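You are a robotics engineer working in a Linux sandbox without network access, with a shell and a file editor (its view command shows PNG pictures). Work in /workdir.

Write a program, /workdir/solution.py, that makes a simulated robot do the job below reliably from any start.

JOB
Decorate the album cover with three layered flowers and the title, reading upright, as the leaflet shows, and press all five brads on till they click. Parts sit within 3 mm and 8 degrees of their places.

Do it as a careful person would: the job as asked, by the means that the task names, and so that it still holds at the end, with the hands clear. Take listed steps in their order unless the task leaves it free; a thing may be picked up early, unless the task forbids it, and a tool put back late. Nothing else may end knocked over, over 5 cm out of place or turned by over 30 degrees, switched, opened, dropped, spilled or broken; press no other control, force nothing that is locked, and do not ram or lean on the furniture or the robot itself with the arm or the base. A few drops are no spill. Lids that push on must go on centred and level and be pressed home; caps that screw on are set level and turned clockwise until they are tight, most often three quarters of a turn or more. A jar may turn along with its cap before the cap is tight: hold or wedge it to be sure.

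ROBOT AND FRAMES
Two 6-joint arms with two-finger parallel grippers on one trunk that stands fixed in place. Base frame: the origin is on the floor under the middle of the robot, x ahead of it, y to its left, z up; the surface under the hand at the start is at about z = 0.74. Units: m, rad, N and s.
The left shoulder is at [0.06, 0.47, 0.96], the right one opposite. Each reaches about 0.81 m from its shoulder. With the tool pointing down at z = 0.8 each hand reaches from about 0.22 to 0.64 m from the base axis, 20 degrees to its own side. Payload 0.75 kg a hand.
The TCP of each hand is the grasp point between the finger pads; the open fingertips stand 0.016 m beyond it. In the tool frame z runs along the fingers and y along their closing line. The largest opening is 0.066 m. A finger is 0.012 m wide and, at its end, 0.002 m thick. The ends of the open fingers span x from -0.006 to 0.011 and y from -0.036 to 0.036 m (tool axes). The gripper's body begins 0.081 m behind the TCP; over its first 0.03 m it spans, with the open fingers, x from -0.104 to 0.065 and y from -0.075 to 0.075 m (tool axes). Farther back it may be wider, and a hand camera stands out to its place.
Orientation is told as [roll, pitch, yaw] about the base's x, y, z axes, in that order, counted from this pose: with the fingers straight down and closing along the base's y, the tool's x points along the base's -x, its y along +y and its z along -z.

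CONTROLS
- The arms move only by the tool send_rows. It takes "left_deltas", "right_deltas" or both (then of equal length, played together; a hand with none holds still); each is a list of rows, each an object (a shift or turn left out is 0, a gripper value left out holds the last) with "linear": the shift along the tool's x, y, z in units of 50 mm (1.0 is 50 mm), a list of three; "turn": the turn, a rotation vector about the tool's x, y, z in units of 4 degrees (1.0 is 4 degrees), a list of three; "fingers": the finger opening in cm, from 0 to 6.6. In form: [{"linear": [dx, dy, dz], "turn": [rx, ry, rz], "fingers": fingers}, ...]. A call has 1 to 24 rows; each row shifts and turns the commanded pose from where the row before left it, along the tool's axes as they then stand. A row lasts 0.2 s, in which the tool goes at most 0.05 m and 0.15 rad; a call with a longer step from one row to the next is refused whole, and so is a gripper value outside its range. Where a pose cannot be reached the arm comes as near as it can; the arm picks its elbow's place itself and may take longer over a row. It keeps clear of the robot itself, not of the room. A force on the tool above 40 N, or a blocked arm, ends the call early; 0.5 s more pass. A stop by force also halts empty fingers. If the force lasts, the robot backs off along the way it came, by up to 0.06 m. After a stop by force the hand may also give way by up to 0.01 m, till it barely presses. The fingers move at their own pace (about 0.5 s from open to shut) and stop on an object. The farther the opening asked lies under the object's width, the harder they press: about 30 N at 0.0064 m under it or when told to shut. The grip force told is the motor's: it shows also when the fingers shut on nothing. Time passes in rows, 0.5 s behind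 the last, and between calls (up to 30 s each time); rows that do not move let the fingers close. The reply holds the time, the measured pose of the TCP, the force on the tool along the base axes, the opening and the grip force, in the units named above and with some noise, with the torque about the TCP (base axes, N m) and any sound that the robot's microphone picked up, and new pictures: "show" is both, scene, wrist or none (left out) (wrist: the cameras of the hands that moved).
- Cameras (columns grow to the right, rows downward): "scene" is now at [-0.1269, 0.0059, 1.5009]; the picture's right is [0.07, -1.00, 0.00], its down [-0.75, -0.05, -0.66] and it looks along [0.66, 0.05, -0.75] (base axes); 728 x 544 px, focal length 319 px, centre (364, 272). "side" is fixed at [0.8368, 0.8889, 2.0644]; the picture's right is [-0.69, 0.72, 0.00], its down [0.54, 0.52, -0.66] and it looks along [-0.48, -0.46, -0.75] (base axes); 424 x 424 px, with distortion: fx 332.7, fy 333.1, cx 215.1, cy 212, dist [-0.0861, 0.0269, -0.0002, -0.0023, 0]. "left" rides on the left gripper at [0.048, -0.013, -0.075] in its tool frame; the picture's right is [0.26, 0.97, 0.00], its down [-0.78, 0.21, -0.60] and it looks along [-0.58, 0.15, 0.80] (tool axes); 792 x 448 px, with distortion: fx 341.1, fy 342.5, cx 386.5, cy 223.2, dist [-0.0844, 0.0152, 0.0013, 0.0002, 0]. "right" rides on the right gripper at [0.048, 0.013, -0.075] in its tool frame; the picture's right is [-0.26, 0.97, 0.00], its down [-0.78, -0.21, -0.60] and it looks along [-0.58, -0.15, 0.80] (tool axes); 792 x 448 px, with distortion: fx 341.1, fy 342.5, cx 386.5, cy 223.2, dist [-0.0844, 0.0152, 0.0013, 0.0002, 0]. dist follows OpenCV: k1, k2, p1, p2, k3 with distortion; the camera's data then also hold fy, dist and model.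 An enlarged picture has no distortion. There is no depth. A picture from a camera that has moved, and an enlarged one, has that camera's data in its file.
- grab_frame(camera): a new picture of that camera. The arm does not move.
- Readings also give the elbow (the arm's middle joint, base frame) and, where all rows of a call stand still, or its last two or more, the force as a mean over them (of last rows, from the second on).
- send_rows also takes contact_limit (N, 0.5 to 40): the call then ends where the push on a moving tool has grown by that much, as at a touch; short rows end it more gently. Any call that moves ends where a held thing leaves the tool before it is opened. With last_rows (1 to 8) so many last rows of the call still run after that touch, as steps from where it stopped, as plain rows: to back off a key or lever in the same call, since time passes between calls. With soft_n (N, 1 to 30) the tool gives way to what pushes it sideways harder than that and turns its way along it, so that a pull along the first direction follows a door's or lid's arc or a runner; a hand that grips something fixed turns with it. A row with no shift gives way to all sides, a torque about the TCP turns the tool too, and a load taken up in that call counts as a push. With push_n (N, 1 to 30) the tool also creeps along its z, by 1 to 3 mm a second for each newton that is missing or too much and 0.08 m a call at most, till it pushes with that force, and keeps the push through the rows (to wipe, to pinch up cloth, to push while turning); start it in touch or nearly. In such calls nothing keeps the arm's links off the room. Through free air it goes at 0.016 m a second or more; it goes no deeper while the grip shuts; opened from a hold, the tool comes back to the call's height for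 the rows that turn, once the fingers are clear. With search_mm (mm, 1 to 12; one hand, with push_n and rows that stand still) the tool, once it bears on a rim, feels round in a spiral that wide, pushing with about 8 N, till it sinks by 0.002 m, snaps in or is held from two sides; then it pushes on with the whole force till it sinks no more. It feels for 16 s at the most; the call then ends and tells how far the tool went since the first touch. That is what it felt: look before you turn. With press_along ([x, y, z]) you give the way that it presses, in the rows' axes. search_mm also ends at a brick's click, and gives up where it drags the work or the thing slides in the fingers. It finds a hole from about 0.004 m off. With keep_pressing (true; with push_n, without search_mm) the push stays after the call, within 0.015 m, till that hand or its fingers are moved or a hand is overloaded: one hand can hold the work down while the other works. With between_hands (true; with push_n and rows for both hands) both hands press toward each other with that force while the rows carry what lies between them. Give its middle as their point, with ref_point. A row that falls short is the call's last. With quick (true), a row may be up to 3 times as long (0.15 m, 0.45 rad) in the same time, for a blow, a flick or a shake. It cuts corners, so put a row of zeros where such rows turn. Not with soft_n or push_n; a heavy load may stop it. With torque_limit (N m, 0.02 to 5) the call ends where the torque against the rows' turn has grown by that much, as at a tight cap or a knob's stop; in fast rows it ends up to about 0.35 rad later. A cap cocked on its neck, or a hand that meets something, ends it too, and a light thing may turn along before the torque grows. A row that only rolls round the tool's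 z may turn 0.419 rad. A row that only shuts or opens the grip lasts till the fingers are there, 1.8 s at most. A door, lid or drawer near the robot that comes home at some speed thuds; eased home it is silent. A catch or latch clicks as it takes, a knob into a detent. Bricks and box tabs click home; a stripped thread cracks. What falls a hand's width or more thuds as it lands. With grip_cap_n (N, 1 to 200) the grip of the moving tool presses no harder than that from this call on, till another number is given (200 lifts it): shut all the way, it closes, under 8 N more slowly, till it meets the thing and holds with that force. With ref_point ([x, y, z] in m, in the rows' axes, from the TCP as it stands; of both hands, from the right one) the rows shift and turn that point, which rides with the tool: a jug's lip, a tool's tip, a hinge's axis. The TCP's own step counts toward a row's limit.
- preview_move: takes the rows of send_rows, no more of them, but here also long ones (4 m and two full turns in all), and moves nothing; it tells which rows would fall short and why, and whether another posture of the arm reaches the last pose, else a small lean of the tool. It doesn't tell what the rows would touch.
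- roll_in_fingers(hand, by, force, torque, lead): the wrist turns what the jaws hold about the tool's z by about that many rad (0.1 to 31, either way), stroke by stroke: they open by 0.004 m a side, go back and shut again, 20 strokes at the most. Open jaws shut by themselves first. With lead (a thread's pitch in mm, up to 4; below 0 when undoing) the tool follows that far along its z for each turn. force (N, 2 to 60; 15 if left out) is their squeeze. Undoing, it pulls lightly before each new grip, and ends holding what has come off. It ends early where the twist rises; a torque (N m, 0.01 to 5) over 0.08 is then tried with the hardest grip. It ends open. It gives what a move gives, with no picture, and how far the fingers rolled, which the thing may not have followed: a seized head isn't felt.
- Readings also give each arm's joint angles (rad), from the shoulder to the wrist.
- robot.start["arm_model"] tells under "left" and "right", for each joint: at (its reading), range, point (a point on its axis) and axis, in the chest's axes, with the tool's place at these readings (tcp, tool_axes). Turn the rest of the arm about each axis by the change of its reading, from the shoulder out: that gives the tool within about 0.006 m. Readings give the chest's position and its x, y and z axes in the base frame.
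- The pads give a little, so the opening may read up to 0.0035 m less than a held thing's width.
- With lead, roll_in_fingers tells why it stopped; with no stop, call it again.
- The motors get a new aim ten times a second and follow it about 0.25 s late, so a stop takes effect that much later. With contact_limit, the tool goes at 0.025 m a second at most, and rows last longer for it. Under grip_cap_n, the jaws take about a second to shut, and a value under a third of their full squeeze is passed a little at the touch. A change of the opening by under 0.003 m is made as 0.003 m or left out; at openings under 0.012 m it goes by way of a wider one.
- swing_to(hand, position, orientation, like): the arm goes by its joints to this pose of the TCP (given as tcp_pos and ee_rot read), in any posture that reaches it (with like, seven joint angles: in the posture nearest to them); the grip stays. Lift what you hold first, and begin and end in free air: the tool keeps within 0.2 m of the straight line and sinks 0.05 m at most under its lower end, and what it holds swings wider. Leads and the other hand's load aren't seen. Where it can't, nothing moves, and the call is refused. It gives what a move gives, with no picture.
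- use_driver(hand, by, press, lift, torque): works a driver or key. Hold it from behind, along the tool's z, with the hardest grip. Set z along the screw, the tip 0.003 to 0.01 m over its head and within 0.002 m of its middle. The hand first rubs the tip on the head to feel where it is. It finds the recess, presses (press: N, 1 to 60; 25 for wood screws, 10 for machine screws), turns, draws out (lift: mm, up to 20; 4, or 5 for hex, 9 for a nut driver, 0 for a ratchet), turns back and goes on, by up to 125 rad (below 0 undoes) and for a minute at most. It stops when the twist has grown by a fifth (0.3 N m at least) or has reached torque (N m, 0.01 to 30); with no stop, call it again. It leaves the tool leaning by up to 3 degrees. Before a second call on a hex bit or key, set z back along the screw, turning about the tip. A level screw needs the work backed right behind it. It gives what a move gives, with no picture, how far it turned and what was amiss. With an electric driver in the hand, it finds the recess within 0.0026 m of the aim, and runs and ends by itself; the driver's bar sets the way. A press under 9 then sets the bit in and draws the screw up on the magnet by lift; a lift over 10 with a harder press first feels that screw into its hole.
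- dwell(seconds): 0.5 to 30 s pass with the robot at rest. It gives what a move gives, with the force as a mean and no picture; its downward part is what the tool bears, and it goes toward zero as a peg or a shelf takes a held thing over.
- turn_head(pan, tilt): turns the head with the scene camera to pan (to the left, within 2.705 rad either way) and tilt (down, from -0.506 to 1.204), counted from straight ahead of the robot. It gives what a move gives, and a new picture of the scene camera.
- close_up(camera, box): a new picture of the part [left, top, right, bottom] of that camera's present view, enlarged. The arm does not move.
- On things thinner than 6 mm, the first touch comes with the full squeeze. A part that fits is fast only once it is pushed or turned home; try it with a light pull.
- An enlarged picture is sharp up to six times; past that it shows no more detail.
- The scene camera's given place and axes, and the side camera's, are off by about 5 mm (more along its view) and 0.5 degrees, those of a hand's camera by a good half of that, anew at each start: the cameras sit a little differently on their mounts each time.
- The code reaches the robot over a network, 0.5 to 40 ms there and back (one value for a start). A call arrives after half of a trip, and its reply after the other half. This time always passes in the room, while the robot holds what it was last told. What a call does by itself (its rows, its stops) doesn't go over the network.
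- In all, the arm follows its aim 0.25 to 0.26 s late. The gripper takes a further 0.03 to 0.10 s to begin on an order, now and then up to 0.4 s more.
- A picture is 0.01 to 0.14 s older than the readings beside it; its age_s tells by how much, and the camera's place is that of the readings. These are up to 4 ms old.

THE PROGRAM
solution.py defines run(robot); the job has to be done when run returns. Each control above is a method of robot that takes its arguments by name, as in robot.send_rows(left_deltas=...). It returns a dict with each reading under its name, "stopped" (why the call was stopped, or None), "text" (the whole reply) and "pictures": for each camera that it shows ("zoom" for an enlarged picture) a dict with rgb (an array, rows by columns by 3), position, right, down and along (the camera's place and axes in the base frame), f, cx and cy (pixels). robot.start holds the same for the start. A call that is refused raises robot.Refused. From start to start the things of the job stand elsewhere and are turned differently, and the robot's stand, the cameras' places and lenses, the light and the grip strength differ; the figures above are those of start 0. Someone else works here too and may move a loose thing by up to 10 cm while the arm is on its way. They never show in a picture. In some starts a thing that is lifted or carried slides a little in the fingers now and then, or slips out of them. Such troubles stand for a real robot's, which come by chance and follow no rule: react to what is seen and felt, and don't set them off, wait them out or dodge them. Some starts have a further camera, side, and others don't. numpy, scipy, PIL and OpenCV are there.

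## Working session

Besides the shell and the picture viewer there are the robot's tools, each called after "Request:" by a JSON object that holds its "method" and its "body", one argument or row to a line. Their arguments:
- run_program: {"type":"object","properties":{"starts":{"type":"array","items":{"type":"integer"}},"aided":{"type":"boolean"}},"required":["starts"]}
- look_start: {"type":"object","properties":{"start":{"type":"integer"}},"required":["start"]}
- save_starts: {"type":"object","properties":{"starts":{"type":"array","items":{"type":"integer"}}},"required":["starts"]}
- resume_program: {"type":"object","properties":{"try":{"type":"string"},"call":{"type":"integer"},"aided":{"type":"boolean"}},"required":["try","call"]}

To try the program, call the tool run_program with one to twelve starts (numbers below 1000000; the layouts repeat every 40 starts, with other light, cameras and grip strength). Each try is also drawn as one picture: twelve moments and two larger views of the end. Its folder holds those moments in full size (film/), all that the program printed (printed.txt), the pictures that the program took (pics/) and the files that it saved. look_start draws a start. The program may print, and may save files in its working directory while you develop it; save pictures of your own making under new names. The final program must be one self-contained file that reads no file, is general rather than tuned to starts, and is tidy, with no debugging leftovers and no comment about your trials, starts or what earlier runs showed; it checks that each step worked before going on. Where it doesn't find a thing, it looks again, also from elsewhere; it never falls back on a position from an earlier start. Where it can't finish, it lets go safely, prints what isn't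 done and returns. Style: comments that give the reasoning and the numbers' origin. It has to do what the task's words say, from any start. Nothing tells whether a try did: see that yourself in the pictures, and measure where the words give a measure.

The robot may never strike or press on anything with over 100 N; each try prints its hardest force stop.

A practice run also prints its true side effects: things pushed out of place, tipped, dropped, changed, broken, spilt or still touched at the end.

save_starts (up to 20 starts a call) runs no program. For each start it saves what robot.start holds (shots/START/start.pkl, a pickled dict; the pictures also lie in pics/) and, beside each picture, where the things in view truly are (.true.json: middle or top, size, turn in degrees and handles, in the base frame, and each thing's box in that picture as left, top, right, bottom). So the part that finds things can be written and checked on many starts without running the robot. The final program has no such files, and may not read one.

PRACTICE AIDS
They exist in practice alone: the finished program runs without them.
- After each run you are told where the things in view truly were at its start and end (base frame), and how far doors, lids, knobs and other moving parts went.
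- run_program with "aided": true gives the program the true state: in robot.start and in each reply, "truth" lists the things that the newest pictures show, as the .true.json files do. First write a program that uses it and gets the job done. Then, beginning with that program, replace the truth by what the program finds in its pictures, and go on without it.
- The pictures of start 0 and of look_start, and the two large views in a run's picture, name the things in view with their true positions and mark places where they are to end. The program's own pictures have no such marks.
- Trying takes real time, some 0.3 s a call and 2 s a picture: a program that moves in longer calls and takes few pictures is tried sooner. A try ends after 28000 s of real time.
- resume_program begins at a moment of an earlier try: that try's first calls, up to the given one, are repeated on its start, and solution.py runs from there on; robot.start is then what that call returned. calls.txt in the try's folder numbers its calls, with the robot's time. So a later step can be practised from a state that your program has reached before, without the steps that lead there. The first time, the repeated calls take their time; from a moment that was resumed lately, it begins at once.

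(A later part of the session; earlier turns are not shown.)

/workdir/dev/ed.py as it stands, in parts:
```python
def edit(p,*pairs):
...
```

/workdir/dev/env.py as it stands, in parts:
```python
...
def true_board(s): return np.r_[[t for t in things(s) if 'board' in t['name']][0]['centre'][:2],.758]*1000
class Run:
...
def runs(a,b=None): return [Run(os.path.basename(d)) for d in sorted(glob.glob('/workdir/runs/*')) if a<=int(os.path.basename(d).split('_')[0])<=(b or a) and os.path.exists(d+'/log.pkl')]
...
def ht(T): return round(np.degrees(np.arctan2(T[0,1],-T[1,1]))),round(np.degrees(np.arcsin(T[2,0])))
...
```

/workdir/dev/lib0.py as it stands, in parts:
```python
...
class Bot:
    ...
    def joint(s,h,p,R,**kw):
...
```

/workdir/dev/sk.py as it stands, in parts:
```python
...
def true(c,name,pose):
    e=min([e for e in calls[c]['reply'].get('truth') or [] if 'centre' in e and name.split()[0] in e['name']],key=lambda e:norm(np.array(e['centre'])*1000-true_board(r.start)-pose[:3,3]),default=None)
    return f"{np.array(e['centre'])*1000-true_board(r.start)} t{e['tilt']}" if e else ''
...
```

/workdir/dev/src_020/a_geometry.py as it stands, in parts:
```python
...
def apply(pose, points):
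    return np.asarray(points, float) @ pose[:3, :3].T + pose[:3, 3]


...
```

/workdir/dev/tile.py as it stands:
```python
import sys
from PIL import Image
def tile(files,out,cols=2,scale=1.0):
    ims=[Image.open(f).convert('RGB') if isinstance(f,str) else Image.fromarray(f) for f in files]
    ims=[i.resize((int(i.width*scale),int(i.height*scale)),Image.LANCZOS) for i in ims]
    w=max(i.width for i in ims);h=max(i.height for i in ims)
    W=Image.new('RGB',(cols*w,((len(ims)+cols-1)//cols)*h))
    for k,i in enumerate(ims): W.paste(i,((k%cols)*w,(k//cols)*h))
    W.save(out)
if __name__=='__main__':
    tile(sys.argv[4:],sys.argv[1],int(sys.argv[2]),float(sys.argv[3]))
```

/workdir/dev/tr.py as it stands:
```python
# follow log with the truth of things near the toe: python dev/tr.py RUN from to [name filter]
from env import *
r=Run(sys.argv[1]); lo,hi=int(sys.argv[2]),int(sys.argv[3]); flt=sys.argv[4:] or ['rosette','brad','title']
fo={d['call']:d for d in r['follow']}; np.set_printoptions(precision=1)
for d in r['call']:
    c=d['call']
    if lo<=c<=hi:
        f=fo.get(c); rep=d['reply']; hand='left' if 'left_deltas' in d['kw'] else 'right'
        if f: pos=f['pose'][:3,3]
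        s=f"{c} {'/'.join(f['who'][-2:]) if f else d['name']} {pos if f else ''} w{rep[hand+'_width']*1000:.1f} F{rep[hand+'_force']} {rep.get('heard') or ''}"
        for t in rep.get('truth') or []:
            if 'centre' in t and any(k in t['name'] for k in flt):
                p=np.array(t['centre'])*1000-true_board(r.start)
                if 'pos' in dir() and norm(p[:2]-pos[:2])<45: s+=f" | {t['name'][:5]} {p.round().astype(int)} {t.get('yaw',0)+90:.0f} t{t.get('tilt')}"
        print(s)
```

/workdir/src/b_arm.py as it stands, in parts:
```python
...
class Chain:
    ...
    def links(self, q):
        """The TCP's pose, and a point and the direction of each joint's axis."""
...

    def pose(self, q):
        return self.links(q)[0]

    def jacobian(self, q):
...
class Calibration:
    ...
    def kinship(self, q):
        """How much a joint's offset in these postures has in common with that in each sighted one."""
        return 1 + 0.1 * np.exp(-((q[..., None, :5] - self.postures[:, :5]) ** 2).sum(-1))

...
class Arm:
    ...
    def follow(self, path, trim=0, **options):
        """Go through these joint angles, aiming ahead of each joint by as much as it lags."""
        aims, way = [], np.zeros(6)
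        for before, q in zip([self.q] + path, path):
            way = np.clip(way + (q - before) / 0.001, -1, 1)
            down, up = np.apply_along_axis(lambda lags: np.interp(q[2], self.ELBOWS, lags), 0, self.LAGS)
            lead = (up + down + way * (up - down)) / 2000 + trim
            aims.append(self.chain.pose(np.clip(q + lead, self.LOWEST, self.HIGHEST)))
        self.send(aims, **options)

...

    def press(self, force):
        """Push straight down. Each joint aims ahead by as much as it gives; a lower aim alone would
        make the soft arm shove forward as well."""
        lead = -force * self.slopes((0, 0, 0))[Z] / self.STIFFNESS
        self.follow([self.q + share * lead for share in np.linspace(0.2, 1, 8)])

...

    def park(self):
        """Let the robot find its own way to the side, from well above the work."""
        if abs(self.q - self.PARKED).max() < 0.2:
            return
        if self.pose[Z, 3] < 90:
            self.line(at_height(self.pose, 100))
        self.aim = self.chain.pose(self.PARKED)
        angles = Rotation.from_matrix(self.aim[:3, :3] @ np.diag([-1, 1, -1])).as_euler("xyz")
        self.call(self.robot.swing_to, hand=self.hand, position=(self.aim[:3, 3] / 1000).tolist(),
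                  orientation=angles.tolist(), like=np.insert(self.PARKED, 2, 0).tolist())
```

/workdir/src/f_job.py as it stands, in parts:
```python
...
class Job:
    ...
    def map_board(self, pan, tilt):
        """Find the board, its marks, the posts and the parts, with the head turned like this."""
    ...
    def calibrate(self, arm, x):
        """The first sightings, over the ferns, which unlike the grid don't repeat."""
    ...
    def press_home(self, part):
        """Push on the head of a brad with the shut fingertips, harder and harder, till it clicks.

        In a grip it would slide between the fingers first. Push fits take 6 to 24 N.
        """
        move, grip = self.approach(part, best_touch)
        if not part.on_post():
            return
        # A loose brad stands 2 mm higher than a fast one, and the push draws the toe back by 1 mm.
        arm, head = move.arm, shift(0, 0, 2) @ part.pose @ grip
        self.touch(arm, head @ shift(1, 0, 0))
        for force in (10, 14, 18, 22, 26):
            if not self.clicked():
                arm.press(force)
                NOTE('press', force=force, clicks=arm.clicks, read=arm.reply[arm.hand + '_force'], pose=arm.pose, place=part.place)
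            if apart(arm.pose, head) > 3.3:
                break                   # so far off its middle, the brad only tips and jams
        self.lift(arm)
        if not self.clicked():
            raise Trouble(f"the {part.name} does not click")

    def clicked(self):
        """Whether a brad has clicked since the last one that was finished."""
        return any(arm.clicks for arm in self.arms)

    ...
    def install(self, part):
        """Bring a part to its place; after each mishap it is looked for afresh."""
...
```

```bash
cd /workdir; cat dev/tlf; cat dev/pr.py; python dev/pr.py 21 21 | cut -c1-200 | head -90
```

```text
#!/bin/bash
python /workdir/dev/tl.py "$@" | grep -v " look \|brad  q\|TEXT stopped" | sed 's/SURVEY.*/SURVEY/; s/ free z[-0-9.]* q[0-9.]*//; s/ lean 0.00//; s/  */ /g' | cut -c1-200
# press statistics: python dev/pr.py a b
from env import *
rows=[]
for r in runs(*map(int,sys.argv[1:3])):
    fo={d['call']:d for d in r['follow']}; cur=None; out=[]
    for d in r.log:
        if d['tag']=='found': seen=d['pose']
        if d['tag']=='press':
            h=np.radians(ht(d['pose'])[0]); R=np.array([[np.cos(h),np.sin(h)],[-np.sin(h),np.cos(h)]])
            off=lambda T:(R@(T-seen)[:2,3])
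            if cur is None or d['call']>cur[-1][0]+1:
                p0=fo[d['call']-1]; p1=fo[d['call']-2]; cur=[]; out.append((p0['hand'][0],ht(d['pose'])[1],p0['q'][2],off(p1['pose']),(p1['pose']-d['place'])[2,3],off(p0['pose']),(p0['pose']-d['place'])[2,3],d['place'][2,3]>20,cur))
            cur.append((d['call'],d['force'],off(d['pose']),d['clicks'],(d['pose']-d['place'])[2,3]))
    for o in out:
        rows.append(o)
        if '-a' in sys.argv or len(o[-1])>2 or not o[-1][-1][3]: print(r.start,o[0],'tilt',o[1],'q2 %.2f'%o[2],'FT'[not o[7]],o[3].round(1),'%.1f'%o[4],o[5].round(1),'%.1f'%o[6],*[f"| {f} {x.round(1)} {z:.1f}{'*'*c}" for _,f,x,c,z in o[-1]])
print(len(rows),'presses; count by steps',np.bincount([len(o[-1]) for o in rows]))
for name,v in (('above',[o[3] for o in rows]),('touch',[o[5] for o in rows]),('first',[o[-1][0][2] for o in rows]),('last',[o[-1][-1][2] for o in rows])): print(name,np.mean(v,0),np.std(v,0))
62 r tilt 49 q2 0.67 F [1.3 0.3] 12.1 [1.3 0.5] 7.3 | 10 [-2.5  8.2] -6.4
62 r tilt 48 q2 0.65 F [1.6 0.7] 12.1 [1.7 1.1] 7.0 | 10 [-2.6  9.6] -6.6
62 r tilt 48 q2 0.66 F [1.1 0.5] 11.8 [0.7 1.3] 7.1 | 10 [-2.9  8.8] -6.5
62 r tilt 49 q2 0.68 F [ 1.4 -0.1] 12.6 [0.4 0.5] 7.5 | 10 [-3.1  9.2] -6.5
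62 r tilt 50 q2 0.72 F [1.4 0.3] 12.6 [1.  0.6] 7.3 | 10 [-2.6 10.7] -6.7
62 r tilt 31 q2 1.09 T [0.9 0. ] 9.3 [0.8 0.2] 7.1 | 10 [-0.1  0.3] 5.9 | 14 [-0.2  0.2] 5.8 | 18 [-0.3  0.1] 5.6 | 22 [-0.5 -0.4] 5.0*
75 r tilt 26 q2 1.17 T [ 1.1 -1.4] 9.9 [-0.4 -1.4] 7.4 | 10 [-2.1 -1. ] 6.4 | 14 [-3.1 -0.4] 6.0 | 18 [-4.  -0.1] 5.7
75 r tilt 27 q2 1.37 T [ 1.6 -1.4] 10.3 [ 0.6 -1.3] 7.5 | 10 [-0.9 -1.8] 6.5 | 14 [-2.4 -1.9] 6.1 | 18 [-4.7 -1.8] 5.7
75 r tilt 27 q2 1.37 T [ 1.6 -0.5] 11.4 [-0.2  0. ] 7.8 | 10 [-3.   0.1] 6.4 | 14 [-7.   0.3] 4.8
75 r tilt 28 q2 1.39 T [ 1.8 -1.5] 11.4 [ 0.1 -0.2] 7.5 | 10 [-3.5 -0. ] 6.2
75 r tilt 27 q2 1.39 T [ 2.4 -1.6] 12.5 [-0.1 -0.5] 7.7 | 10 [-4.4 -0.3] 6.2
75 r tilt 26 q2 1.36 T [ 2.  -0.5] 11.4 [-0.5  0.9] 7.5 | 10 [-4.4  1.2] 5.7
75 r tilt 26 q2 1.38 T [ 1.5 -0.7] 11.3 [-0.6  0.9] 7.6 | 10 [-7.5  1.3] 4.4
75 r tilt 27 q2 1.39 T [ 2.3 -0.9] 11.3 [0.2 0.2] 7.7 | 10 [-4.9  1.3] 6.2
45 presses; count by steps [ 0 34  8  2  1]
above [ 1.67 -0.13] [0.48 0.79]
touch [0.87 0.11] [0.75 0.76]
first [-0.92  1.24] [1.97 3.36]
last [-1.17  1.24] [2.23 3.36]
```

```bash
cd /workdir; python dev/pr.py 21 21 -a | cut -c1-150 | grep -v "^62 r tilt 4\|^62 r tilt 5" | head -60; cat > dev/p2.py <<'EOF'
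from env import *
r=Run(sys.argv[1]); calls={d['call']:d for d in r['call']}
pc=[d['call'] for d in r['press']]
a,b=int(sys.argv[2]),int(sys.argv[3])
for d in r['follow']:
    if a<=d['call']<=b:
        c=calls[d['call']]['reply']
        print(d['call'],d['who'][-1],'aim-q0',(1000*(d['aim']-d['q0'])).round(),'q-q0',(1000*(d['q']-d['q0'])).round(),'F',c[d['hand']+'_force'],d['pose'][:3,3].round(1),ht(d['pose']),d['q'].round(2))
print(pc)
EOF
cd dev; python p2.py 021_start75 0 0
```

```text
101 l tilt 33 q2 1.04 F [ 2.6 -0.7] 12.5 [1.7 0.5] 6.6 | 10 [0.8 0.4] 5.1*
101 r tilt 30 q2 1.09 F [ 2.2 -1.1] 12.5 [ 1.2 -0.9] 6.6 | 10 [ 0.  -1.1] 5.0*
101 l tilt 27 q2 1.09 F [0.8 0.9] 11.5 [0.2 0.3] 6.2 | 10 [-0.3 -0.5] 5.0*
101 r tilt 28 q2 1.34 T [1.  0.4] 9.6 [1.4 0.1] 7.6 | 10 [0.9 0.1] 6.0*
142 l tilt 43 q2 0.93 F [1. 0.] 9.5 [0.8 0.4] 7.2 | 10 [-1.   0.3] 4.8*
142 r tilt 50 q2 0.69 F [2.2 0. ] 13.0 [1.4 0.9] 7.4 | 10 [0.3 6.7] 4.6*
142 l tilt 27 q2 1.24 F [ 1.9 -0.8] 11.2 [ 0.4 -0. ] 6.2 | 10 [-0.9 -0.2] 4.4*
142 l tilt 34 q2 1.07 T [ 1.8 -0.9] 11.3 [ 1.3 -0.4] 7.6 | 10 [ 0.2 -1.4] 6.0 | 14 [-0.4 -1.6] 5.6*
142 r tilt 31 q2 1.12 T [2.5 0.6] 12.0 [2.1 0.4] 7.8 | 10 [1.7 0.4] 6.3*
62 l tilt 43 q2 0.91 F [ 1.6 -1.1] 10.6 [ 0.4 -1.2] 6.3 | 10 [-0.7 -1.5] 4.9*
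62 l tilt 24 q2 1.06 F [2.5 0.2] 12.6 [ 2.5 -0.7] 8.5 | 10 [ 2.1 -2.6] 6.4*
62 l tilt 33 q2 1.06 T [ 1.9 -1.3] 11.9 [ 0.8 -1. ] 7.4 | 10 [-0.1 -1.6] 5.9 | 14 [-0.6 -2.1] 5.3*
62 r tilt 31 q2 1.09 T [0.9 0. ] 9.3 [0.8 0.2] 7.1 | 10 [-0.1  0.3] 5.9 | 14 [-0.2  0.2] 5.8 | 18 [-0.3  0.1] 5.6 | 22 [-0.5 -0.4] 5.0*
68 l tilt 23 q2 1.02 F [1.4 0.7] 10.2 [0.4 1.2] 6.6 | 10 [-0.6  2.4] 4.7 | 14 [-0.5  2.5] 4.3*
68 r tilt 36 q2 1.04 F [1.3 0.8] 12.0 [0.4 0. ] 6.8 | 10 [-0.3 -0.9] 5.7*
68 l tilt 24 q2 1.54 F [ 2.2 -0.4] 12.4 [1.1 1.1] 6.0 | 10 [0.1 2.6] 3.9*
68 r tilt 27 q2 1.13 T [ 1.7 -0.4] 11.4 [ 0.9 -1. ] 7.4 | 10 [ 0.1 -1.5] 6.2*
68 r tilt 25 q2 1.41 T [2.  0.3] 11.3 [ 1.4 -0.4] 7.5 | 10 [ 0.1 -1.5] 6.2*
73 l tilt 28 q2 1.15 F [ 1.2 -0.2] 10.4 [-0.  -0.5] 6.4 | 10 [-1.2 -0.1] 4.9*
73 r tilt 24 q2 1.14 F [2.4 0.6] 12.6 [2.2 0. ] 6.4 | 10 [ 1.6 -0.7] 5.2*
73 r tilt 23 q2 1.01 F [1.5 0.7] 12.3 [ 1.  -0.2] 6.2 | 10 [-0.1 -1.2] 4.3*
73 r tilt 27 q2 1.13 T [1.3 1.9] 12.5 [1.2 2.1] 7.1 | 10 [1.3 1.5] 5.8*
73 r tilt 21 q2 1.71 T [1.6 0.9] 10.6 [1.2 0.6] 7.2 | 10 [-0.   0.2] 6.1 | 14 [-0.2  0.2] 5.4*
75 l tilt 32 q2 1.02 F [1.  0.3] 11.1 [-0.  0.] 6.7 | 10 [-1.3  0.7] 4.3*
75 r tilt 30 q2 1.16 F [ 1.9 -0.5] 11.1 [ 1.2 -0.1] 7.2 | 10 [-1.1 -0.4] 4.9*
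75 r tilt 27 q2 1.08 F [ 1.3 -1.1] 12.0 [-0.3 -0.9] 6.5 | 10 [-2.3 -1.1] 4.5*
75 r tilt 26 q2 1.17 T [ 1.1 -1.4] 9.9 [-0.4 -1.4] 7.4 | 10 [-2.1 -1. ] 6.4 | 14 [-3.1 -0.4] 6.0 | 18 [-4.  -0.1] 5.7
75 r tilt 27 q2 1.37 T [ 1.6 -1.4] 10.3 [ 0.6 -1.3] 7.5 | 10 [-0.9 -1.8] 6.5 | 14 [-2.4 -1.9] 6.1 | 18 [-4.7 -1.8] 5.7
75 r tilt 27 q2 1.37 T [ 1.6 -0.5] 11.4 [-0.2  0. ] 7.8 | 10 [-3.   0.1] 6.4 | 14 [-7.   0.3] 4.8
75 r tilt 28 q2 1.39 T [ 1.8 -1.5] 11.4 [ 0.1 -0.2] 7.5 | 10 [-3.5 -0. ] 6.2
75 r tilt 27 q2 1.39 T [ 2.4 -1.6] 12.5 [-0.1 -0.5] 7.7 | 10 [-4.4 -0.3] 6.2
75 r tilt 26 q2 1.36 T [ 2.  -0.5] 11.4 [-0.5  0.9] 7.5 | 10 [-4.4  1.2] 5.7
75 r tilt 26 q2 1.38 T [ 1.5 -0.7] 11.3 [-0.6  0.9] 7.6 | 10 [-7.5  1.3] 4.4
75 r tilt 27 q2 1.39 T [ 2.3 -0.9] 11.3 [0.2 0.2] 7.7 | 10 [-4.9  1.3] 6.2
78 l tilt 30 q2 0.98 F [ 2.5 -0.1] 11.3 [ 1.7 -0.5] 6.3 | 10 [ 0.7 -0.8] 4.4*
78 r tilt 31 q2 1.16 F [1.4 0.1] 10.5 [1.4 0.4] 6.9 | 10 [0.6 1.1] 5.9 | 14 [-0.3  1.3] 5.0*
78 r tilt 26 q2 1.03 F [ 2.2 -0.4] 13.1 [ 1.2 -0.1] 6.7 | 10 [0.6 0. ] 5.1*
78 r tilt 27 q2 1.16 T [1.3 0.4] 9.9 [ 1.1 -0.1] 7.4 | 10 [0.8 0.8] 6.9 | 14 [0.8 0.7] 6.0*
78 r tilt 26 q2 1.20 T [1.2 0.9] 10.8 [1.7 1.4] 7.4 | 10 [1.3 2. ] 6.6 | 14 [1.8 2.1] 5.6*
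45 presses; count by steps [ 0 34  8  2  1]
above [ 1.67 -0.13] [0.48 0.79]
touch [0.87 0.11] [0.75 0.76]
first [-0.92  1.24] [1.97 3.36]
last [-1.17  1.24] [2.23 3.36]
[379, 424, 462, 505, 506, 507, 524, 525, 526, 537, 538, 550, 562, 575, 587, 599]
```

```bash
cd /workdir/dev; python p2.py 021_start75 503 508;  python p2.py 021_start75 522 527;  python p2.py 021_start75 548 551; python p2.py 021_start75 573 576;  python p2.py 021_start78 0 0; python tr.py 021_start75 500 510 brad; python tr.py 021_start75 570 580 brad
```

```text
503 settle aim-q0 [  0. -30.  -9.   6. -11.  -7.] q-q0 [  2.  -1.   3.  -3. -13.  -3.] F [4.7, 3.7, -1.3] [-8.8 -6.7 21.9] (100, 26) [0.75 0.87 1.16 0.38 0.87 1.82]
504 sink aim-q0 [ 0.  6. -9. -1.  1.  0.] q-q0 [-2.  2.  5.  0. -4. -3.] F [-3.9, -3.5, 5.3] [-8.6 -8.2 19.4] (100, 25) [0.75 0.87 1.17 0.38 0.87 1.82]
505 press aim-q0 [ -7.  20.  14. -11.   6.   5.] q-q0 [-3. -1.  6.  4. -1.  6.] F [1.6, 4.5, 15.3] [-8.6 -9.9 18.4] (99, 26) [0.74 0.87 1.17 0.39 0.87 1.83]
506 press aim-q0 [ -9.  30.  19. -14.   7.   6.] q-q0 [-1. -2.  5.  2. -1. 10.] F [1.8, 4.4, 19.7] [ -9.2 -11.   18. ] (98, 26) [0.74 0.87 1.18 0.39 0.86 1.84]
507 press aim-q0 [-11.  40.  25. -17.   7.   6.] q-q0 [-2. -2.  6.  6. -2.  4.] F [6.1, 8.5, 22.8] [ -9.4 -11.9  17.7] (98, 26) [0.74 0.87 1.19 0.39 0.86 1.84]
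508 sink aim-q0 [  0. -63.  -9.  -1.   1.   0.] q-q0 [ -1. -15.   1. -12.   5.   4.] F [-0.5, -0.1, -2.8] [ -7.4 -12.8  25. ] (98, 26) [0.74 0.85 1.19 0.38 0.87 1.85]
[379, 424, 462, 505, 506, 507, 524, 525, 526, 537, 538, 550, 562, 575, 587, 599]
522 settle aim-q0 [ -1. -28.  -7.  -6.   2.   8.] q-q0 [ -1.   0.   0. -10.  -0.   5.] F [-0.1, 0.2, -1.1] [-8.2 -6.6 22.3] (74, 28) [0.8  0.78 1.37 0.31 0.57 2.28]
523 sink aim-q0 [ 0.  7. -6. -1. -1. -0.] q-q0 [ 0.  5. -2. -7.  3.  5.] F [-1.1, -1.5, 4.6] [-8.6 -7.5 19.5] (75, 27) [0.8  0.78 1.37 0.3  0.58 2.29]
524 press aim-q0 [-7. 21. 16. -7.  8.  5.] q-q0 [-3. -1.  5.  4. -1.  1.] F [3.0, 6.3, 14.7] [-8.6 -9.1 18.5] (74, 27) [0.79 0.78 1.37 0.31 0.58 2.29]
525 press aim-q0 [-9. 31. 22. -9. 10.  6.] q-q0 [-1. -2.  5. -3. -1.  8.] F [3.5, 5.9, 19.6] [ -8.9 -10.6  18.1] (74, 27) [0.79 0.78 1.38 0.3  0.58 2.3 ]
526 press aim-q0 [-11.  41.  28. -11.  11.   6.] q-q0 [-2. -3.  6.  1.  3.  7.] F [3.0, 6.0, 21.9] [ -9.6 -12.7  17.7] (73, 27) [0.79 0.78 1.38 0.3  0.58 2.31]
527 sink aim-q0 [  0. -61.  -6.  -1.  -1.  -0.] q-q0 [  1. -12.  -8. -12.  11.   5.] F [2.8, 3.6, -2.7] [ -7.6 -11.2  26.2] (74, 27) [0.79 0.76 1.38 0.29 0.59 2.31]
[379, 424, 462, 505, 506, 507, 524, 525, 526, 537, 538, 550, 562, 575, 587, 599]
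548 settle aim-q0 [ -9. -27. -10.  32.  -8. -26.] q-q0 [ -5.  -1.   0.  25.  -4. -27.] F [2.4, 1.4, -1.5] [-8.2 -6.6 23.4] (75, 29) [0.79 0.77 1.39 0.35 0.55 2.24]
549 sink aim-q0 [ 0.  9. -6. -1. -1. -0.] q-q0 [ 2.  5.  1. -9.  3.  3.] F [-2.5, -0.9, 4.7] [-9.9 -7.9 19.5] (75, 28) [0.79 0.77 1.39 0.34 0.56 2.25]
550 press aim-q0 [-7. 21. 17. -8.  8.  5.] q-q0 [-3. -5. 13. -0. -2.  0.] F [1.7, 3.8, 13.2] [-11.  -11.4  18.2] (75, 28) [0.79 0.77 1.4  0.34 0.55 2.25]
551 sink aim-q0 [  0. -61.  -6.  -1.  -1.  -0.] q-q0 [  1. -18.   0.  -4.  11.  -5.] F [2.4, 1.7, -3.1] [-10.8 -10.   28.1] (76, 28) [0.79 0.75 1.4  0.33 0.57 2.24]
[379, 424, 462, 505, 506, 507, 524, 525, 526, 537, 538, 550, 562, 575, 587, 599]
573 settle aim-q0 [ -1. -26. -11.  -6. -13.   8.] q-q0 [-1.  1. -2.  1. -4. -5.] F [3.0, 2.2, -0.2] [-9.2 -6.1 23.4] (75, 27) [0.79 0.78 1.35 0.31 0.6  2.28]
574 sink aim-q0 [ 0.  9. -6. -1. -1. -0.] q-q0 [ 1.  2.  8. -4. -2. -4.] F [2.0, 0.5, 3.4] [-11.2  -8.2  19.5] (75, 27) [0.8  0.78 1.36 0.31 0.6  2.28]
575 press aim-q0 [-7. 21. 16. -8.  7.  5.] q-q0 [-2. -4. 13. -3. -1.  4.] F [1.9, 3.0, 11.7] [-12.5 -11.9  17.7] (75, 26) [0.79 0.78 1.38 0.31 0.6  2.28]
576 sink aim-q0 [  0. -61.  -6.  -1.  -1.  -0.] q-q0 [  1. -23.   9. -11.   6.   9.] F [2.8, 2.1, -2.3] [-12.4 -12.5  27.7] (75, 27) [0.79 0.75 1.38 0.3  0.61 2.29]
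[379, 424, 462, 505, 506, 507, 524, 525, 526, 537, 538, 550, 562, 575, 587, 599]
[384, 425, 426, 463, 496, 497, 575, 576]
500 send_rows  w29.6 F[-5.7, -4.0, 0.6] 
501 touch/line [-12.2 -10.   23.7] w0.0 F[-1.7, -2.5, 1.1]  | coppe [-10  -8  14] 170 t0
502 touch/settle [-10.2  -7.7  22. ] w0.0 F[2.1, 1.6, -0.6]  | coppe [-10  -8  14] 170 t0
503 touch/settle [-8.8 -6.7 21.9] w0.0 F[4.7, 3.7, -1.3]  | coppe [-10  -8  14] 170 t0
504 touch/sink [-8.6 -8.2 19.4] w0.0 F[-3.9, -3.5, 5.3]  | coppe [-10  -8  13] 170 t0
505 press_home/press [-8.6 -9.9 18.4] w0.0 F[1.6, 4.5, 15.3]  | coppe [-10  -9  13] 170 t9
506 press_home/press [ -9.2 -11.   18. ] w0.0 F[1.8, 4.4, 19.7]  | coppe [-10  -9  13] 169 t11
507 press_home/press [ -9.4 -11.9  17.7] w0.0 F[6.1, 8.5, 22.8]  | coppe [-11  -9  13] 168 t12
508 lift/sink [ -7.4 -12.8  25. ] w0.0 F[-0.5, -0.1, -2.8]  | coppe [-10  -8  14] 168 t0
509 lift/line [ -4.9 -12.9  52.6] w0.0 F[-0.7, -1.0, -2.6]  | coppe [-10  -8  14] 168 t0
510 look_from_above/travel [-9.9 -9.7 49.8] w65.5 F[5.1, 4.4, -2.6]  | coppe [-10  -8  14] 168 t0
570 touch/settle [-9.1 -7.1 24.8] w0.0 F[-4.0, -3.9, 1.4]  | coppe [-11  -8  14] 164 t0
571 touch/settle [-11.4  -8.7  19.4] w0.0 F[5.7, 4.4, 1.7]  | coppe [-11  -8  13] 164 t1
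572 touch/settle [-10.5  -6.5  23. ] w0.0 F[-1.9, -2.5, -1.5]  | coppe [-11  -8  14] 164 t0
573 touch/settle [-9.2 -6.1 23.4] w0.0 F[3.0, 2.2, -0.2]  | coppe [-11  -8  14] 164 t0
574 touch/sink [-11.2  -8.2  19.5] w0.0 F[2.0, 0.5, 3.4]  | coppe [-11  -8  13] 164 t1
575 press_home/press [-12.5 -11.9  17.7] w0.0 F[1.9, 3.0, 11.7]  | coppe [-11  -9  13] 163 t12
576 lift/sink [-12.4 -12.5  27.7] w0.0 F[2.8, 2.1, -2.3]  | coppe [-10  -8  14] 163 t0
577 lift/line [-12.4 -11.9  53.6] w0.0 F[-0.7, -0.4, -2.3]  | coppe [-10  -8  14] 163 t0
578 look_from_above/travel [-11.1 -10.   48.3] w65.8 F[1.4, 0.8, 2.1]  | coppe [-10  -8  14] 163 t0
579 send_rows  w65.8 F[1.4, 2.2, 1.4]  | coppe [-10  -8  14] 163 t0
580 approach/travel [-10.7  -8.1  50.2] w30.2 F[-4.3, -4.6, -0.1]  | coppe [-10  -8  14] 163 t0
```

```bash
cd /workdir/dev; python p2.py 021_start62 0 0; python p2.py 021_start142 0 0
```

```text
[478, 520, 531, 541, 551, 562, 580, 691, 726, 727, 763, 764, 765, 766]
[465, 504, 593, 627, 628, 663]
```

```bash
cd /workdir/dev; python p2.py 021_start62 518 521;python p2.py 021_start62 529 532; python p2.py 021_start142 502 505; python tr.py 021_start62 517 523 brad;  ./tlf 021_start62 555 700 | cut -c1-170 | head -60
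```

```text
518 settle aim-q0 [  5. -31.  16.  -7. -20.   9.] q-q0 [ 1. -1. 11. -2. -9.  5.] F [4.2, 1.7, 0.4] [ 96.1 -53.5  35.1] (45, 50) [0.59 1.18 0.68 0.39 0.45 2.74]
519 sink aim-q0 [ -0.   5. -18.  -0.   5.  -0.] q-q0 [-0. 11. -8.  2. -0.  0.] F [3.1, 0.3, 2.4] [ 96.  -53.4  30.3] (45, 50) [0.59 1.19 0.67 0.4  0.45 2.74]
520 press aim-q0 [ 7. 25. 14. -6. 20.  7.] q-q0 [ 9. 12.  8. -4.  5.  5.] F [5.0, 1.8, 11.4] [ 87.8 -50.6  16.6] (45, 49) [0.6  1.21 0.68 0.39 0.46 2.74]
521 sink aim-q0 [ -0. -64. -18.  -1.   5.   0.] q-q0 [ -0.   0. -22.  -9.  13.   7.] F [-0.8, -0.8, -1.6] [ 90.5 -48.9  24.3] (45, 49) [0.6  1.21 0.66 0.38 0.47 2.75]
[478, 520, 531, 541, 551, 562, 580, 691, 726, 727, 763, 764, 765, 766]
529 settle aim-q0 [ -0. -31. -19. -20.  -7.  20.] q-q0 [-1.  0. -4. -7. -2.  5.] F [0.9, -0.2, -0.4] [ 95.8 -53.   35.1] (44, 50) [0.6  1.18 0.67 0.3  0.46 2.82]
530 sink aim-q0 [ -0.   5. -18.  -1.   5.   0.] q-q0 [  1.  14. -14.  -5.   5.   5.] F [-8.7, -4.7, 3.9] [ 95.6 -52.6  30. ] (44, 49) [0.6  1.2  0.65 0.3  0.46 2.83]
531 press aim-q0 [ 7. 21. 13. -5. 20.  7.] q-q0 [10.  6. 22.  3. -6.  4.] F [8.9, 8.6, 10.2] [ 86.6 -49.5  16.4] (44, 48) [0.61 1.21 0.68 0.3  0.46 2.83]
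532 sink aim-q0 [ -0. -64. -18.  -1.   5.   0.] q-q0 [ -0.  -4. -11.  -1.   9.   0.] F [-0.1, 0.5, -2.6] [ 88.1 -48.3  22.6] (44, 48) [0.61 1.2  0.67 0.3  0.47 2.83]
[478, 520, 531, 541, 551, 562, 580, 691, 726, 727, 763, 764, 765, 766]
502 settle aim-q0 [ 13. -30. -12. -77.  -9.  84.] q-q0 [  7.  -1.   3. -52.  -9.  56.] F [3.3, 2.8, -1.2] [ 97.1 -52.6  36. ] (44, 51) [0.59 1.17 0.7  0.34 0.42 2.8 ]
503 sink aim-q0 [ -0.   6. -17.  -0.   5.   0.] q-q0 [ 0. 11. -7.  1.  5.  1.] F [-2.0, -1.8, 2.1] [ 95.9 -52.6  30.4] (44, 50) [0.6  1.18 0.69 0.34 0.42 2.8 ]
504 press aim-q0 [ 7. 27. 14. -5. 20.  6.] q-q0 [ 6. -1.  9.  8.  1. -1.] F [3.5, 3.2, 15.0] [ 91.1 -49.2  27.6] (44, 50) [0.6  1.18 0.7  0.35 0.42 2.8 ]
505 sink aim-q0 [ -0. -64. -17.  -1.   5.   0.] q-q0 [  0.  -5. -20.   8.  13.  -7.] F [10.2, 6.9, -3.3] [ 93.  -45.5  38.8] (45, 51) [0.6  1.18 0.68 0.35 0.44 2.79]
[465, 504, 593, 627, 628, 663]
517 touch/settle [ 96.9 -52.6  38.4] w0.0 F[3.7, 3.1, -0.7]  | coppe [ 95 -54  24] 86 t0
518 touch/settle [ 96.1 -53.5  35.1] w0.0 F[4.2, 1.7, 0.4]  | coppe [ 95 -54  24] 86 t0
519 touch/sink [ 96.  -53.4  30.3] w0.0 F[3.1, 0.3, 2.4]  | coppe [ 95 -54  24] 86 t0
520 press_home/press [ 87.8 -50.6  16.6] w0.0 F[5.0, 1.8, 11.4]  | coppe [ 95 -55  24] 90 t7
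521 lift/sink [ 90.5 -48.9  24.3] w0.0 F[-0.8, -0.8, -1.6]  | coppe [ 95 -55  24] 80 t0
522 lift/line [ 90.2 -48.6  46.8] w0.0 F[5.8, 3.9, -3.1]  | coppe [ 95 -55  24] 80 t0
523 look_from_above/travel [ 57.7 -82.2  48.7] w66.1 F[7.3, 3.6, -3.3] 
555 found pic 113 pose[ 95.8 -54.5 23. -0. ] quality 0.76 TRUE[ 96. -55. 24.] 126.0 t0
555 MOVE brad 2 10.9 right [ 95.8 -54.5 28. ] (45, 52) [ 95.8 -54.5 28. ] (45, 52)
557 found pic 114 pose[ 95.7 -54.6 23. -0. ] quality 0.74 TRUE[ 96. -55. 24.] 126.0 t0
562 press force 10 clicks 0 read [-3.6, -2.1, 11.4] pose[ 86.4 -48.7 16.3 -135.8] off[-8.7 6.3 -6.7]
564 trouble text the brad 2 does not click
566 found pic 115 pose[ 95.8 -54.4 23. -117.4] quality 0.73 lean 90.00 TRUE[ 96. -55. 24.] 118.0 t0
566 trouble text no hand gets at the brad 2
568 found pic 116 pose[ 95.7 -54.6 23. -0. ] quality 0.76 TRUE[ 96. -55. 24.] 118.0 t0
568 MOVE brad 2 10.9 right [ 95.7 -54.6 28. ] (45, 52) [ 95.7 -54.6 28. ] (45, 52)
570 found pic 117 pose[ 95.6 -54.7 23. -0. ] quality 0.78 TRUE[ 96. -55. 24.] 118.0 t0
580 TEXT heard: snap
580 press force 10 clicks 1 read [-1.7, 0.8, 15.9] pose[ 91.2 -50.2 24.7 -135.3] off[-4. 4.8 1.7]
582 MOVE brad 3 6.6 right [ -82.8 -147.9 2.2] (70, 24) [-120.4 -72. 2.2] (80, 24)
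584 found pic 118 pose[ -82.3 -146. 5. -0. ] quality 0.95 TRUE[ -82. -146. 5.] 214.0 t0
588 gripped pic 119 pose[ -83.1 -145.7 5.3 -0. ] quality 0.49 before[ -83.6 -148.2 2.3 -109.6] toe[ -83.6 -147.1 2.6 -109.6] take[ -83. -147.9 2.2 -110. ] width 12.90 TRU
599 found pic 120 pose[-122.5 -75.2 5. -0. ] quality 0.89 TRUE[-123. -71. 5.] 223.0 t0
599 MOVE brad 3 3.5 left [-124. -74. 2.2] (-40, 27) [-16.7 58.8 20.2] (-20, 27)
603 found pic 121 pose[-122.2 -74.3 5. -0. ] quality 0.98 TRUE[-123. -71. 5.] 223.0 t0
607 gripped pic 122 pose[-121.6 -72.6 5.7 -0. ] quality 0.94 before[-123.6 -73.1 2.5 140.1] toe[-121.8 -72.7 3.3 139.6] take[-123.6 -73.1 2.2 140. ] width 12.60 TRUE[-123
611 held pic 123 pose[-13.9 54. 50.1 20.8] quality 0.93 change [ 0.2 0.2 -0. -0. ] width 12.60 off[ 1. -4.1 27.1] TRUE[-15. 57. 49.] 242.0 t1
613 held pic 124 pose[-16. 59. 32.1 20.9] quality 0.94 change [-0.1 -0.2 -0. -0. ] width 12.60 off[-1.1 0.9 9.1] TRUE[-16. 62. 33.] 242.0 t1
616 sunk above[-13.7 57. 30.9 20.9] pose[-11.6 54.7 29.7 20.9] tip 27.00 off[ 3.3 -3.4 6.7]
617 held pic 125 pose[-11.7 54.2 29.8 20.8] quality 0.80 change [-0. -0.1 -0. 0. ] width 12.30 off[ 3.2 -4. 6.8] TRUE[-12. 57. 31.] 241.0 t3
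619 held pic 126 pose[-9.7 52.4 37.1 20.9] quality 0.82 change [-0. 0.1 -0. -0. ] width 12.60 off[ 5.2 -5.7 14.1] TRUE[-11. 56. 37.] 240.0 t5
623 sunk above[-13.9 57.1 29.8 21.4] pose[-14. 56.8 27.4 21.3] tip 27.00 off[ 0.9 -1.3 4.4]
624 held pic 127 pose[-14.3 57.8 26.5 21.3] quality 0.94 change [-0. -0.2 -0. -0. ] width 12.60 off[ 0.6 -0.3 3.5] TRUE[-14. 60. 27.] 240.0 t4
626 held pic 128 pose[-13. 56.8 33.9 21.3] quality 0.95 change [-0. -0. -0. -0.] width 12.60 off[ 1.9 -1.3 10.9] TRUE[-13. 59. 35.] 240.0 t3
630 sunk above[-14.1 56.9 31.7 21. ] pose[-15. 58.3 25.9 21. ] tip 27.00 off[-0.1 0.2 2.9]
631 held pic 129 pose[-14.6 58. 26.5 21. ] quality 0.94 change [ 0. 0. 0. -0.] width 12.60 off[ 0.3 -0.1 3.5] TRUE[-14. 60. 27.] 240.0 t3
633 held pic 130 pose[-13.3 57.1 33.7 21. ] quality 0.94 change [-0. 0. 0. -0.] width 12.60 off[ 1.6 -1. 10.7] TRUE[-13. 59. 35.] 240.0 t3
638 sunk above[-14.6 57.2 31.3 20.9] pose[-15. 57.9 25.8 20.9] tip 27.00 off[-0.1 -0.2 2.8]
639 held pic 131 pose[-14.3 57.8 26.4 20.9] quality 0.94 change [ 0. 0. -0. 0.] width 12.60 off[ 0.6 -0.3 3.4] TRUE[-15. 60. 27.] 240.0 t3
641 held pic 132 pose[-13.1 57.1 34.2 21. ] quality 0.94 change [-0. -0. 0. -0.] width 12.60 off[ 1.8 -1. 11.2] TRUE[-13. 59. 35.] 239.0 t2
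647 sunk above[-14.3 56.8 30.7 20.8] pose[-14.4 57.6 26. 20.9] tip 27.00 off[ 0.5 -0.5 3. ]
648 held pic 133 pose[-14.4 57.9 26.4 20.9] quality 0.94 change [ 0. 0. 0. -0.] width 12.60 off[ 0.5 -0.3 3.4] TRUE[-14. 59. 27.] 239.0 t2
649 trouble text the brad 3 does not go onto its post
664 found pic 134 pose[-121.6 209.4 5. -0. ] quality 0.92 TRUE[-121. 210. 5.] 203.0 t0
664 MOVE brad 3 3.7 left [-121.9 211.4 2.2] (-80, 24) [-15.3 60.1 20.2] (-80, 24)
666 found pic 135 pose[-121.6 209.6 5. -0. ] quality 0.94 TRUE[-121. 210. 5.] 203.0 t0
670 gripped pic 136 pose[-121.2 209.8 5. -0. ] quality 0.93 before[-121.6 211.8 2.8 100.4] toe[-121.4 212.3 2.6 100.3] take[-122. 211.6 2.2 100. ] width 12.90 TRUE[-121. 
674 held pic 137 pose[-16.2 55.5 46.3 -0.2] quality 0.90 change [-0. 0. 0. -0.] width 12.90 off[-1.3 -2.6 23.3] TRUE[-15. 56. 51.] 203.0 t0
676 held pic 138 pose[-14.5 56.1 38.3 -0.5] quality 0.92 change [-0.1 -0. -0. -0. ] width 12.90 off[ 0.4 -2. 15.3] TRUE[-14. 58. 41.] 203.0 t1
678 sunk above[-14.4 57.3 29.7 -0.8] pose[-15.1 58.4 24.8 -0.7] tip 27.00 off[-0.2 0.3 1.8]
679 blind hand left index 139
679 held pic 139 pose[-15. 58.3 24.8 -0.7] quality 0.91 change [ 0.1 -0. 0. -0. ] width 12.90 off[-0.1 0.2 1.8] TRUE[-15. 61. 27.] 203.0 t0
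685 found pic 140 pose[-15. 58.3 23. -0. ] quality 0.94 TRUE[-14. 60. 27.] 203.0 t1
685 MOVE brad 3 0.2 left [-15. 58.3 28. ] (-80, 24) [-15. 58.3 28. ] (-80, 24)
687 found pic 141 pose[-14.7 58.2 23. -0. ] quality 0.93 TRUE[-14. 60. 27.] 203.0 t1
691 TEXT heard: snap
691 press force 10 clicks 1 read [1.5, 0.0, 14.6] pose[-16.9 55.6 29.4 100.5] off[-2. -2.5 6.4]
693 MOVE brad 4 6.6 right [ -15.3 -225.1 2.2] (-40, 39) [-11.3 -8.7 9.2] (30, 39)
697 found pic 142 pose[ -13.5 -225.7 5. -0. ] quality 0.85 TRUE[ -14. -226. 5.] 7.0 t0
```

```bash
cd /workdir/dev; cat > cv.py <<'EOF'
# changes of the cover / large rosettes on posts: python cv.py RUN
from env import *
for r in ([Run(sys.argv[1])] if '_' in sys.argv[1] else runs(*map(int,sys.argv[1:3]))):
    B=true_board(r.start); last={}; who={d['call']:d['who'][-3:] for d in r['follow']}
    for d in r['call']:
        for t in d['reply'].get('truth') or []:
            if 'centre' not in t: continue
            c=np.array(t['centre'])*1000-B
            if 'large' in t['name'] and c[2]<12:
                for k,p in enumerate([(90,45),(95,-55),(-15,58)]):
                    if norm(c[:2]-p)<6:
                        if k in last and (abs(c[2]-last[k][1][2])>1.5 or norm(c-last[k][1])>2.5): print(r.start,'P',k+1,last[k][0],'->',d['call'],last[k][1],c,who.get(d['call'])); last[k]=(d['call'],c)
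                        last[k]=(d['call'],last.get(k,(0,c))[1])
EOF
python cv.py 21 21; python cv.py 17 20
```

```text
101 P 1 57 -> 58 [89. 45. 11.] [89. 45.  5.] None
101 P 2 101 -> 102 [ 96. -55.   8.] [ 95. -55.   5.] None
101 P 3 128 -> 129 [-16.  58.  11.] [-16.  58.   5.] None
102 P 1 71 -> 72 [90. 45.  5.] [90. 45.  7.] ['install', 'carry', 'let_go']
102 P 1 72 -> 73 [90. 45.  7.] [90. 45.  5.] None
142 P 1 85 -> 86 [89. 45. 11.] [89. 45.  5.] None
142 P 3 162 -> 163 [-15.  59.   9.] [-15.  58.   5.] None
62 P 1 99 -> 100 [89. 46.  9.] [89. 46.  5.] None
62 P 3 175 -> 176 [-14.  58.  11.] [-15.  58.   5.] None
62 P 2 551 -> 552 [ 94. -54.   5.] [ 96. -56.   5.] ['press_home', 'lift', 'sink']
62 P 2 580 -> 581 [ 96. -56.   5.] [ 97. -52.  10.] ['press_home', 'lift', 'sink']
62 P 3 580 -> 582 [-15.  58.   5.] [-15.  62.   9.] ['press_home', 'lift', 'line']
62 P 1 580 -> 582 [89. 46.  5.] [90. 48.  9.] ['press_home', 'lift', 'line']
62 P 2 581 -> 582 [ 97. -52.  10.] [ 94. -51.   6.] ['press_home', 'lift', 'line']
68 P 2 108 -> 109 [ 96. -54.  10.] [ 96. -54.   5.] None
73 P 2 96 -> 97 [ 96. -55.   6.] [ 96. -54.   8.] ['install', 'carry', 'let_go']
73 P 2 97 -> 98 [ 96. -54.   8.] [ 96. -54.   5.] None
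73 P 3 119 -> 121 [-15.  57.  11.] [-14.  57.   5.] None
75 P 1 63 -> 64 [90. 45. 10.] [90. 44.  5.] None
75 P 2 120 -> 121 [ 96. -55.   7.] [ 96. -55.   5.] None
75 P 3 145 -> 146 [-15.  58.  11.] [-15.  58.   5.] None
78 P 3 149 -> 150 [-15.  59.   9.] [-14.  58.  11.] ['install', 'carry', 'let_go']
78 P 3 150 -> 151 [-14.  58.  11.] [-14.  58.   5.] None
13 P 1 58 -> 59 [91. 45. 11.] [91. 45.  5.] None
13 P 2 101 -> 102 [ 96. -55.   7.] [ 96. -55.   5.] None
13 P 3 125 -> 126 [-14.  57.  11.] [-14.  57.   5.] None
42 P 1 58 -> 59 [89. 46.  9.] [90. 45.  5.] None
42 P 2 80 -> 81 [ 96. -56.  11.] [ 96. -56.   5.] None
42 P 3 104 -> 105 [-15.  58.  11.] [-15.  58.   5.] None
43 P 1 76 -> 77 [91. 46. 10.] [91. 46.  5.] None
43 P 2 125 -> 126 [ 96. -55.   8.] [ 96. -55.   5.] None
43 P 3 161 -> 162 [-15.  59.   9.] [-15.  59.   5.] None
43 P 1 363 -> 364 [91. 46.  5.] [90. 45.  7.] ['install', 'carry', 'settle']
43 P 2 363 -> 364 [ 96. -55.   5.] [ 94. -56.   7.] ['install', 'carry', 'settle']
43 P 1 364 -> 365 [90. 45.  7.] [91. 46.  5.] ['install', 'carry', 'settle']
43 P 2 364 -> 365 [ 94. -56.   7.] [ 95. -55.   5.] ['install', 'carry', 'settle']
43 P 3 628 -> 629 [-15.  59.   5.] [-14.  57.   7.] ['install', 'carry', 'settle']
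43 P 1 628 -> 629 [91. 46.  5.] [91. 46.  7.] ['install', 'carry', 'settle']
43 P 2 628 -> 629 [ 95. -55.   5.] [ 97. -56.  10.] ['install', 'carry', 'settle']
45 P 1 52 -> 53 [90. 45.  9.] [90. 45.  5.] None
45 P 3 115 -> 116 [-15.  58.  11.] [-14.  58.   5.] None
47 P 3 155 -> 156 [-14.  58.  11.] [-14.  57.   5.] None
54 P 1 57 -> 58 [90. 44. 10.] [90. 44.  5.] None
54 P 2 106 -> 107 [ 96. -56.   7.] [ 96. -55.   5.] None
61 P 1 61 -> 62 [90. 46. 11.] [90. 46.  5.] None
62 P 1 81 -> 82 [89. 45.  8.] [89. 45.  5.] None
64 P 2 112 -> 113 [ 96. -55.   8.] [ 96. -55.   5.] None
64 P 3 133 -> 134 [-15.  58.  11.] [-14.  58.   5.] None
68 P 3 124 -> 125 [-15.  58.  10.] [-15.  58.   5.] None
70 P 1 69 -> 70 [91. 46.  9.] [91. 46.  5.] None
70 P 3 140 -> 141 [-16.  59.  10.] [-16.  59.   5.] None
102 P 1 83 -> 84 [89. 45. 10.] [90. 45.  5.] None
108 P 1 54 -> 56 [90. 46.  9.] [91. 45.  5.] None
108 P 2 127 -> 128 [ 96. -54.   8.] [ 96. -54.   5.] None
108 P 3 150 -> 151 [-15.  58.  11.] [-15.  58.   5.] None
40 P 2 98 -> 99 [ 96. -54.  10.] [ 96. -55.   5.] None
40 P 3 122 -> 123 [-15.  57.  10.] [-15.  57.   5.] None
50 P 1 99 -> 100 [90. 46.  9.] [91. 46.  5.] None
50 P 2 146 -> 147 [ 96. -55.   7.] [ 96. -55.   5.] None
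50 P 3 170 -> 171 [-15.  59.  10.] [-15.  59.   5.] None
51 P 1 54 -> 56 [91. 45. 11.] [91. 45.  5.] None
51 P 2 100 -> 101 [ 96. -54.   6.] [ 96. -54.   8.] ['install', 'carry', 'let_go']
51 P 2 101 -> 102 [ 96. -54.   8.] [ 96. -54.   5.] None
57 P 2 102 -> 103 [ 96. -54.   8.] [ 96. -54.   5.] None
57 P 3 127 -> 128 [-15.  58.  11.] [-15.  58.   5.] None
65 P 1 56 -> 57 [89. 45. 10.] [90. 45.  5.] None
65 P 2 106 -> 107 [ 94. -56.   7.] [ 94. -56.   5.] None
65 P 3 131 -> 132 [-16.  58.  11.] [-15.  58.   5.] None
73 P 2 98 -> 99 [ 96. -55.   7.] [ 96. -55.   5.] None
73 P 3 128 -> 129 [-16.  59.  10.] [-16.  58.   5.] None
75 P 1 55 -> 56 [90. 45.  9.] [90. 45.  5.] None
75 P 2 99 -> 100 [ 96. -55.   7.] [ 96. -55.   5.] None
78 P 1 76 -> 77 [91. 45.  7.] [91. 45.  5.] None
78 P 3 149 -> 151 [-16.  59.  10.] [-15.  57.   5.] None
83 P 1 79 -> 80 [89. 45.  5.] [90. 45.  8.] ['install', 'carry', 'let_go']
83 P 1 80 -> 81 [90. 45.  8.] [90. 45.  5.] None
83 P 2 135 -> 136 [ 96. -55.   8.] [ 96. -55.   5.] None
83 P 3 165 -> 166 [-16.  58.  10.] [-16.  58.   5.] None
```

```bash
cd /workdir/dev; cat > /tmp/e2.py <<'EOF'
import sys; sys.path.insert(0,'/workdir/dev')
from ed import edit
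edit('b_arm.py',
('''    def pose(self, q):
        return self.base @ self.chain.pose(q + self.kinship(q) @ self.pulls) @ self.flange
''','''    def true(self, q):
        return q + self.kinship(q) @ self.pulls

    def pose(self, q):
        return self.base @ self.chain.pose(self.true(q)) @ self.flange
'''),
('''        for before, q in zip([self.q] + path, path):
''','''        for before, q, more in zip([self.q] + path, path, np.broadcast_to(trim, (len(path), 6))):
'''),
('/ 2000 + trim\n','/ 2000 + more\n'),
(('    def press(self, force):','    def park'),
'''    def press(self, spot, forces):
        """Push straight down on a spot with these forces, one after the other.

        The shoulder does the pushing. The other joints aim ahead by as much as the push would
        bend them, so that their friction holds them, and steer against any drift.
        """
        slopes = self.slopes((0, 0, 0))
        back = np.linalg.solve(slopes[:3, :3], [*(spot - self.pose)[:2, 3], 0])
        trim = np.outer(forces, -slopes[Z] / self.STIFFNESS) + np.r_[(2, 1, 2) * back, 0, 0, 0]
        self.follow([self.q + (0, 0.002, 0, 0, 0, 0)] * len(forces), trim)

    def slopes(self, point):
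        """Shift and turn of `point` (toe frame), along the board's axes, per rad of each joint."""
        _, points, axes = self.chain.links(self.calibration.true(self.q))
        base = inv(self.board) @ self.calibration.base
        axes = axes @ base[:3, :3].T
        return np.c_[np.cross(axes, apply(self.pose, point) - apply(base, points)), axes].T

'''))
edit('f_job.py',
('''        for force in (10, 14, 18, 22, 26):
            if not self.clicked():
                arm.press(force)
''','''        for force in range(6, 31, 4):
            if not self.clicked():
                arm.press(head, range(force - 3, force + 1))
'''))
EOF
python /tmp/e2.py; cat > x4.py <<'EOF'

def work(self):
    self.map_board(0,0.9)
    for arm in reversed(self.arms): self.calibrate(arm,-10)
    for part in self.parts[10:]:
        self.install(part)
Job.work=work
EOF
./tlf 021_start101 715 810 | cut -c1-170 | head -40
```

```text
716 found pic 161 pose[191.1 -83.8 -13. -0. ] quality 0.90 TRUE[191. -84. -13.] 150.0 t0
716 MOVE brad 5 15.3 right [190.3 -82.5 -8. ] (40, 36) [ 203. -104. -8.] (38, 36)
718 found pic 162 pose[191.4 -83.8 -13. -0. ] quality 0.93 TRUE[191. -84. -13.] 150.0 t0
727 found pic 163 pose[193.5 -87.1 -13. -0. ] quality 0.90 TRUE[193. -88. -13.] 149.0 t0
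727 MOVE brad 5 14.4 right [192.7 -85.8 -8. ] (40, 36) [ 205.2 -107.4 -8. ] (38, 36)
729 found pic 164 pose[193.8 -87. -13. -0. ] quality 0.91 TRUE[193. -88. -13.] 149.0 t0
738 found pic 165 pose[194.8 -87.4 -13. -0. ] quality 0.88 TRUE[194. -88. -13.] 149.0 t0
738 MOVE brad 5 14.4 right [194. -86.2 -8. ] (40, 36) [ 206.5 -107.8 -8. ] (38, 36)
740 found pic 166 pose[194.9 -87.7 -13. -0. ] quality 0.90 TRUE[194. -88. -13.] 149.0 t0
749 found pic 167 pose[197.1 -90.9 -13. -0. ] quality 0.88 TRUE[197. -92. -13.] 148.0 t0
749 MOVE brad 5 14.3 right [196.3 -89.6 -8. ] (40, 36) [ 208.7 -111.3 -8. ] (38, 36)
751 found pic 168 pose[197.2 -91.1 -13. -0. ] quality 0.89 TRUE[197. -92. -13.] 148.0 t0
761 found pic 169 pose[198.6 -92.6 -13. -0. ] quality 0.86 TRUE[198. -93. -13.] 148.0 t0
761 MOVE brad 5 14.5 right [197.8 -91.3 -8. ] (40, 36) [ 210.1 -113. -8. ] (38, 36)
763 found pic 170 pose[198.8 -92.8 -13. -0. ] quality 0.94 TRUE[198. -93. -13.] 148.0 t0
772 found pic 171 pose[196.6 -90.1 -13. -0. ] quality 0.86 TRUE[196. -91. -13.] 148.0 t0
772 MOVE brad 5 14.1 right [195.8 -88.8 -8. ] (40, 36) [ 208.2 -110.5 -8. ] (38, 36)
774 found pic 172 pose[196.9 -90. -13. -0. ] quality 0.88 TRUE[196. -91. -13.] 148.0 t0
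784 found pic 173 pose[197.7 -92.1 -13. -0. ] quality 0.90 TRUE[197. -92. -13.] 147.0 t0
784 MOVE brad 5 14.2 right [196.9 -90.8 -8. ] (40, 36) [ 209.3 -112.5 -8. ] (38, 36)
786 found pic 174 pose[198. -91.9 -13. -0. ] quality 0.93 TRUE[197. -92. -13.] 147.0 t0
796 found pic 175 pose[199.3 -93.2 -13. -0. ] quality 0.87 TRUE[199. -94. -13.] 147.0 t0
```

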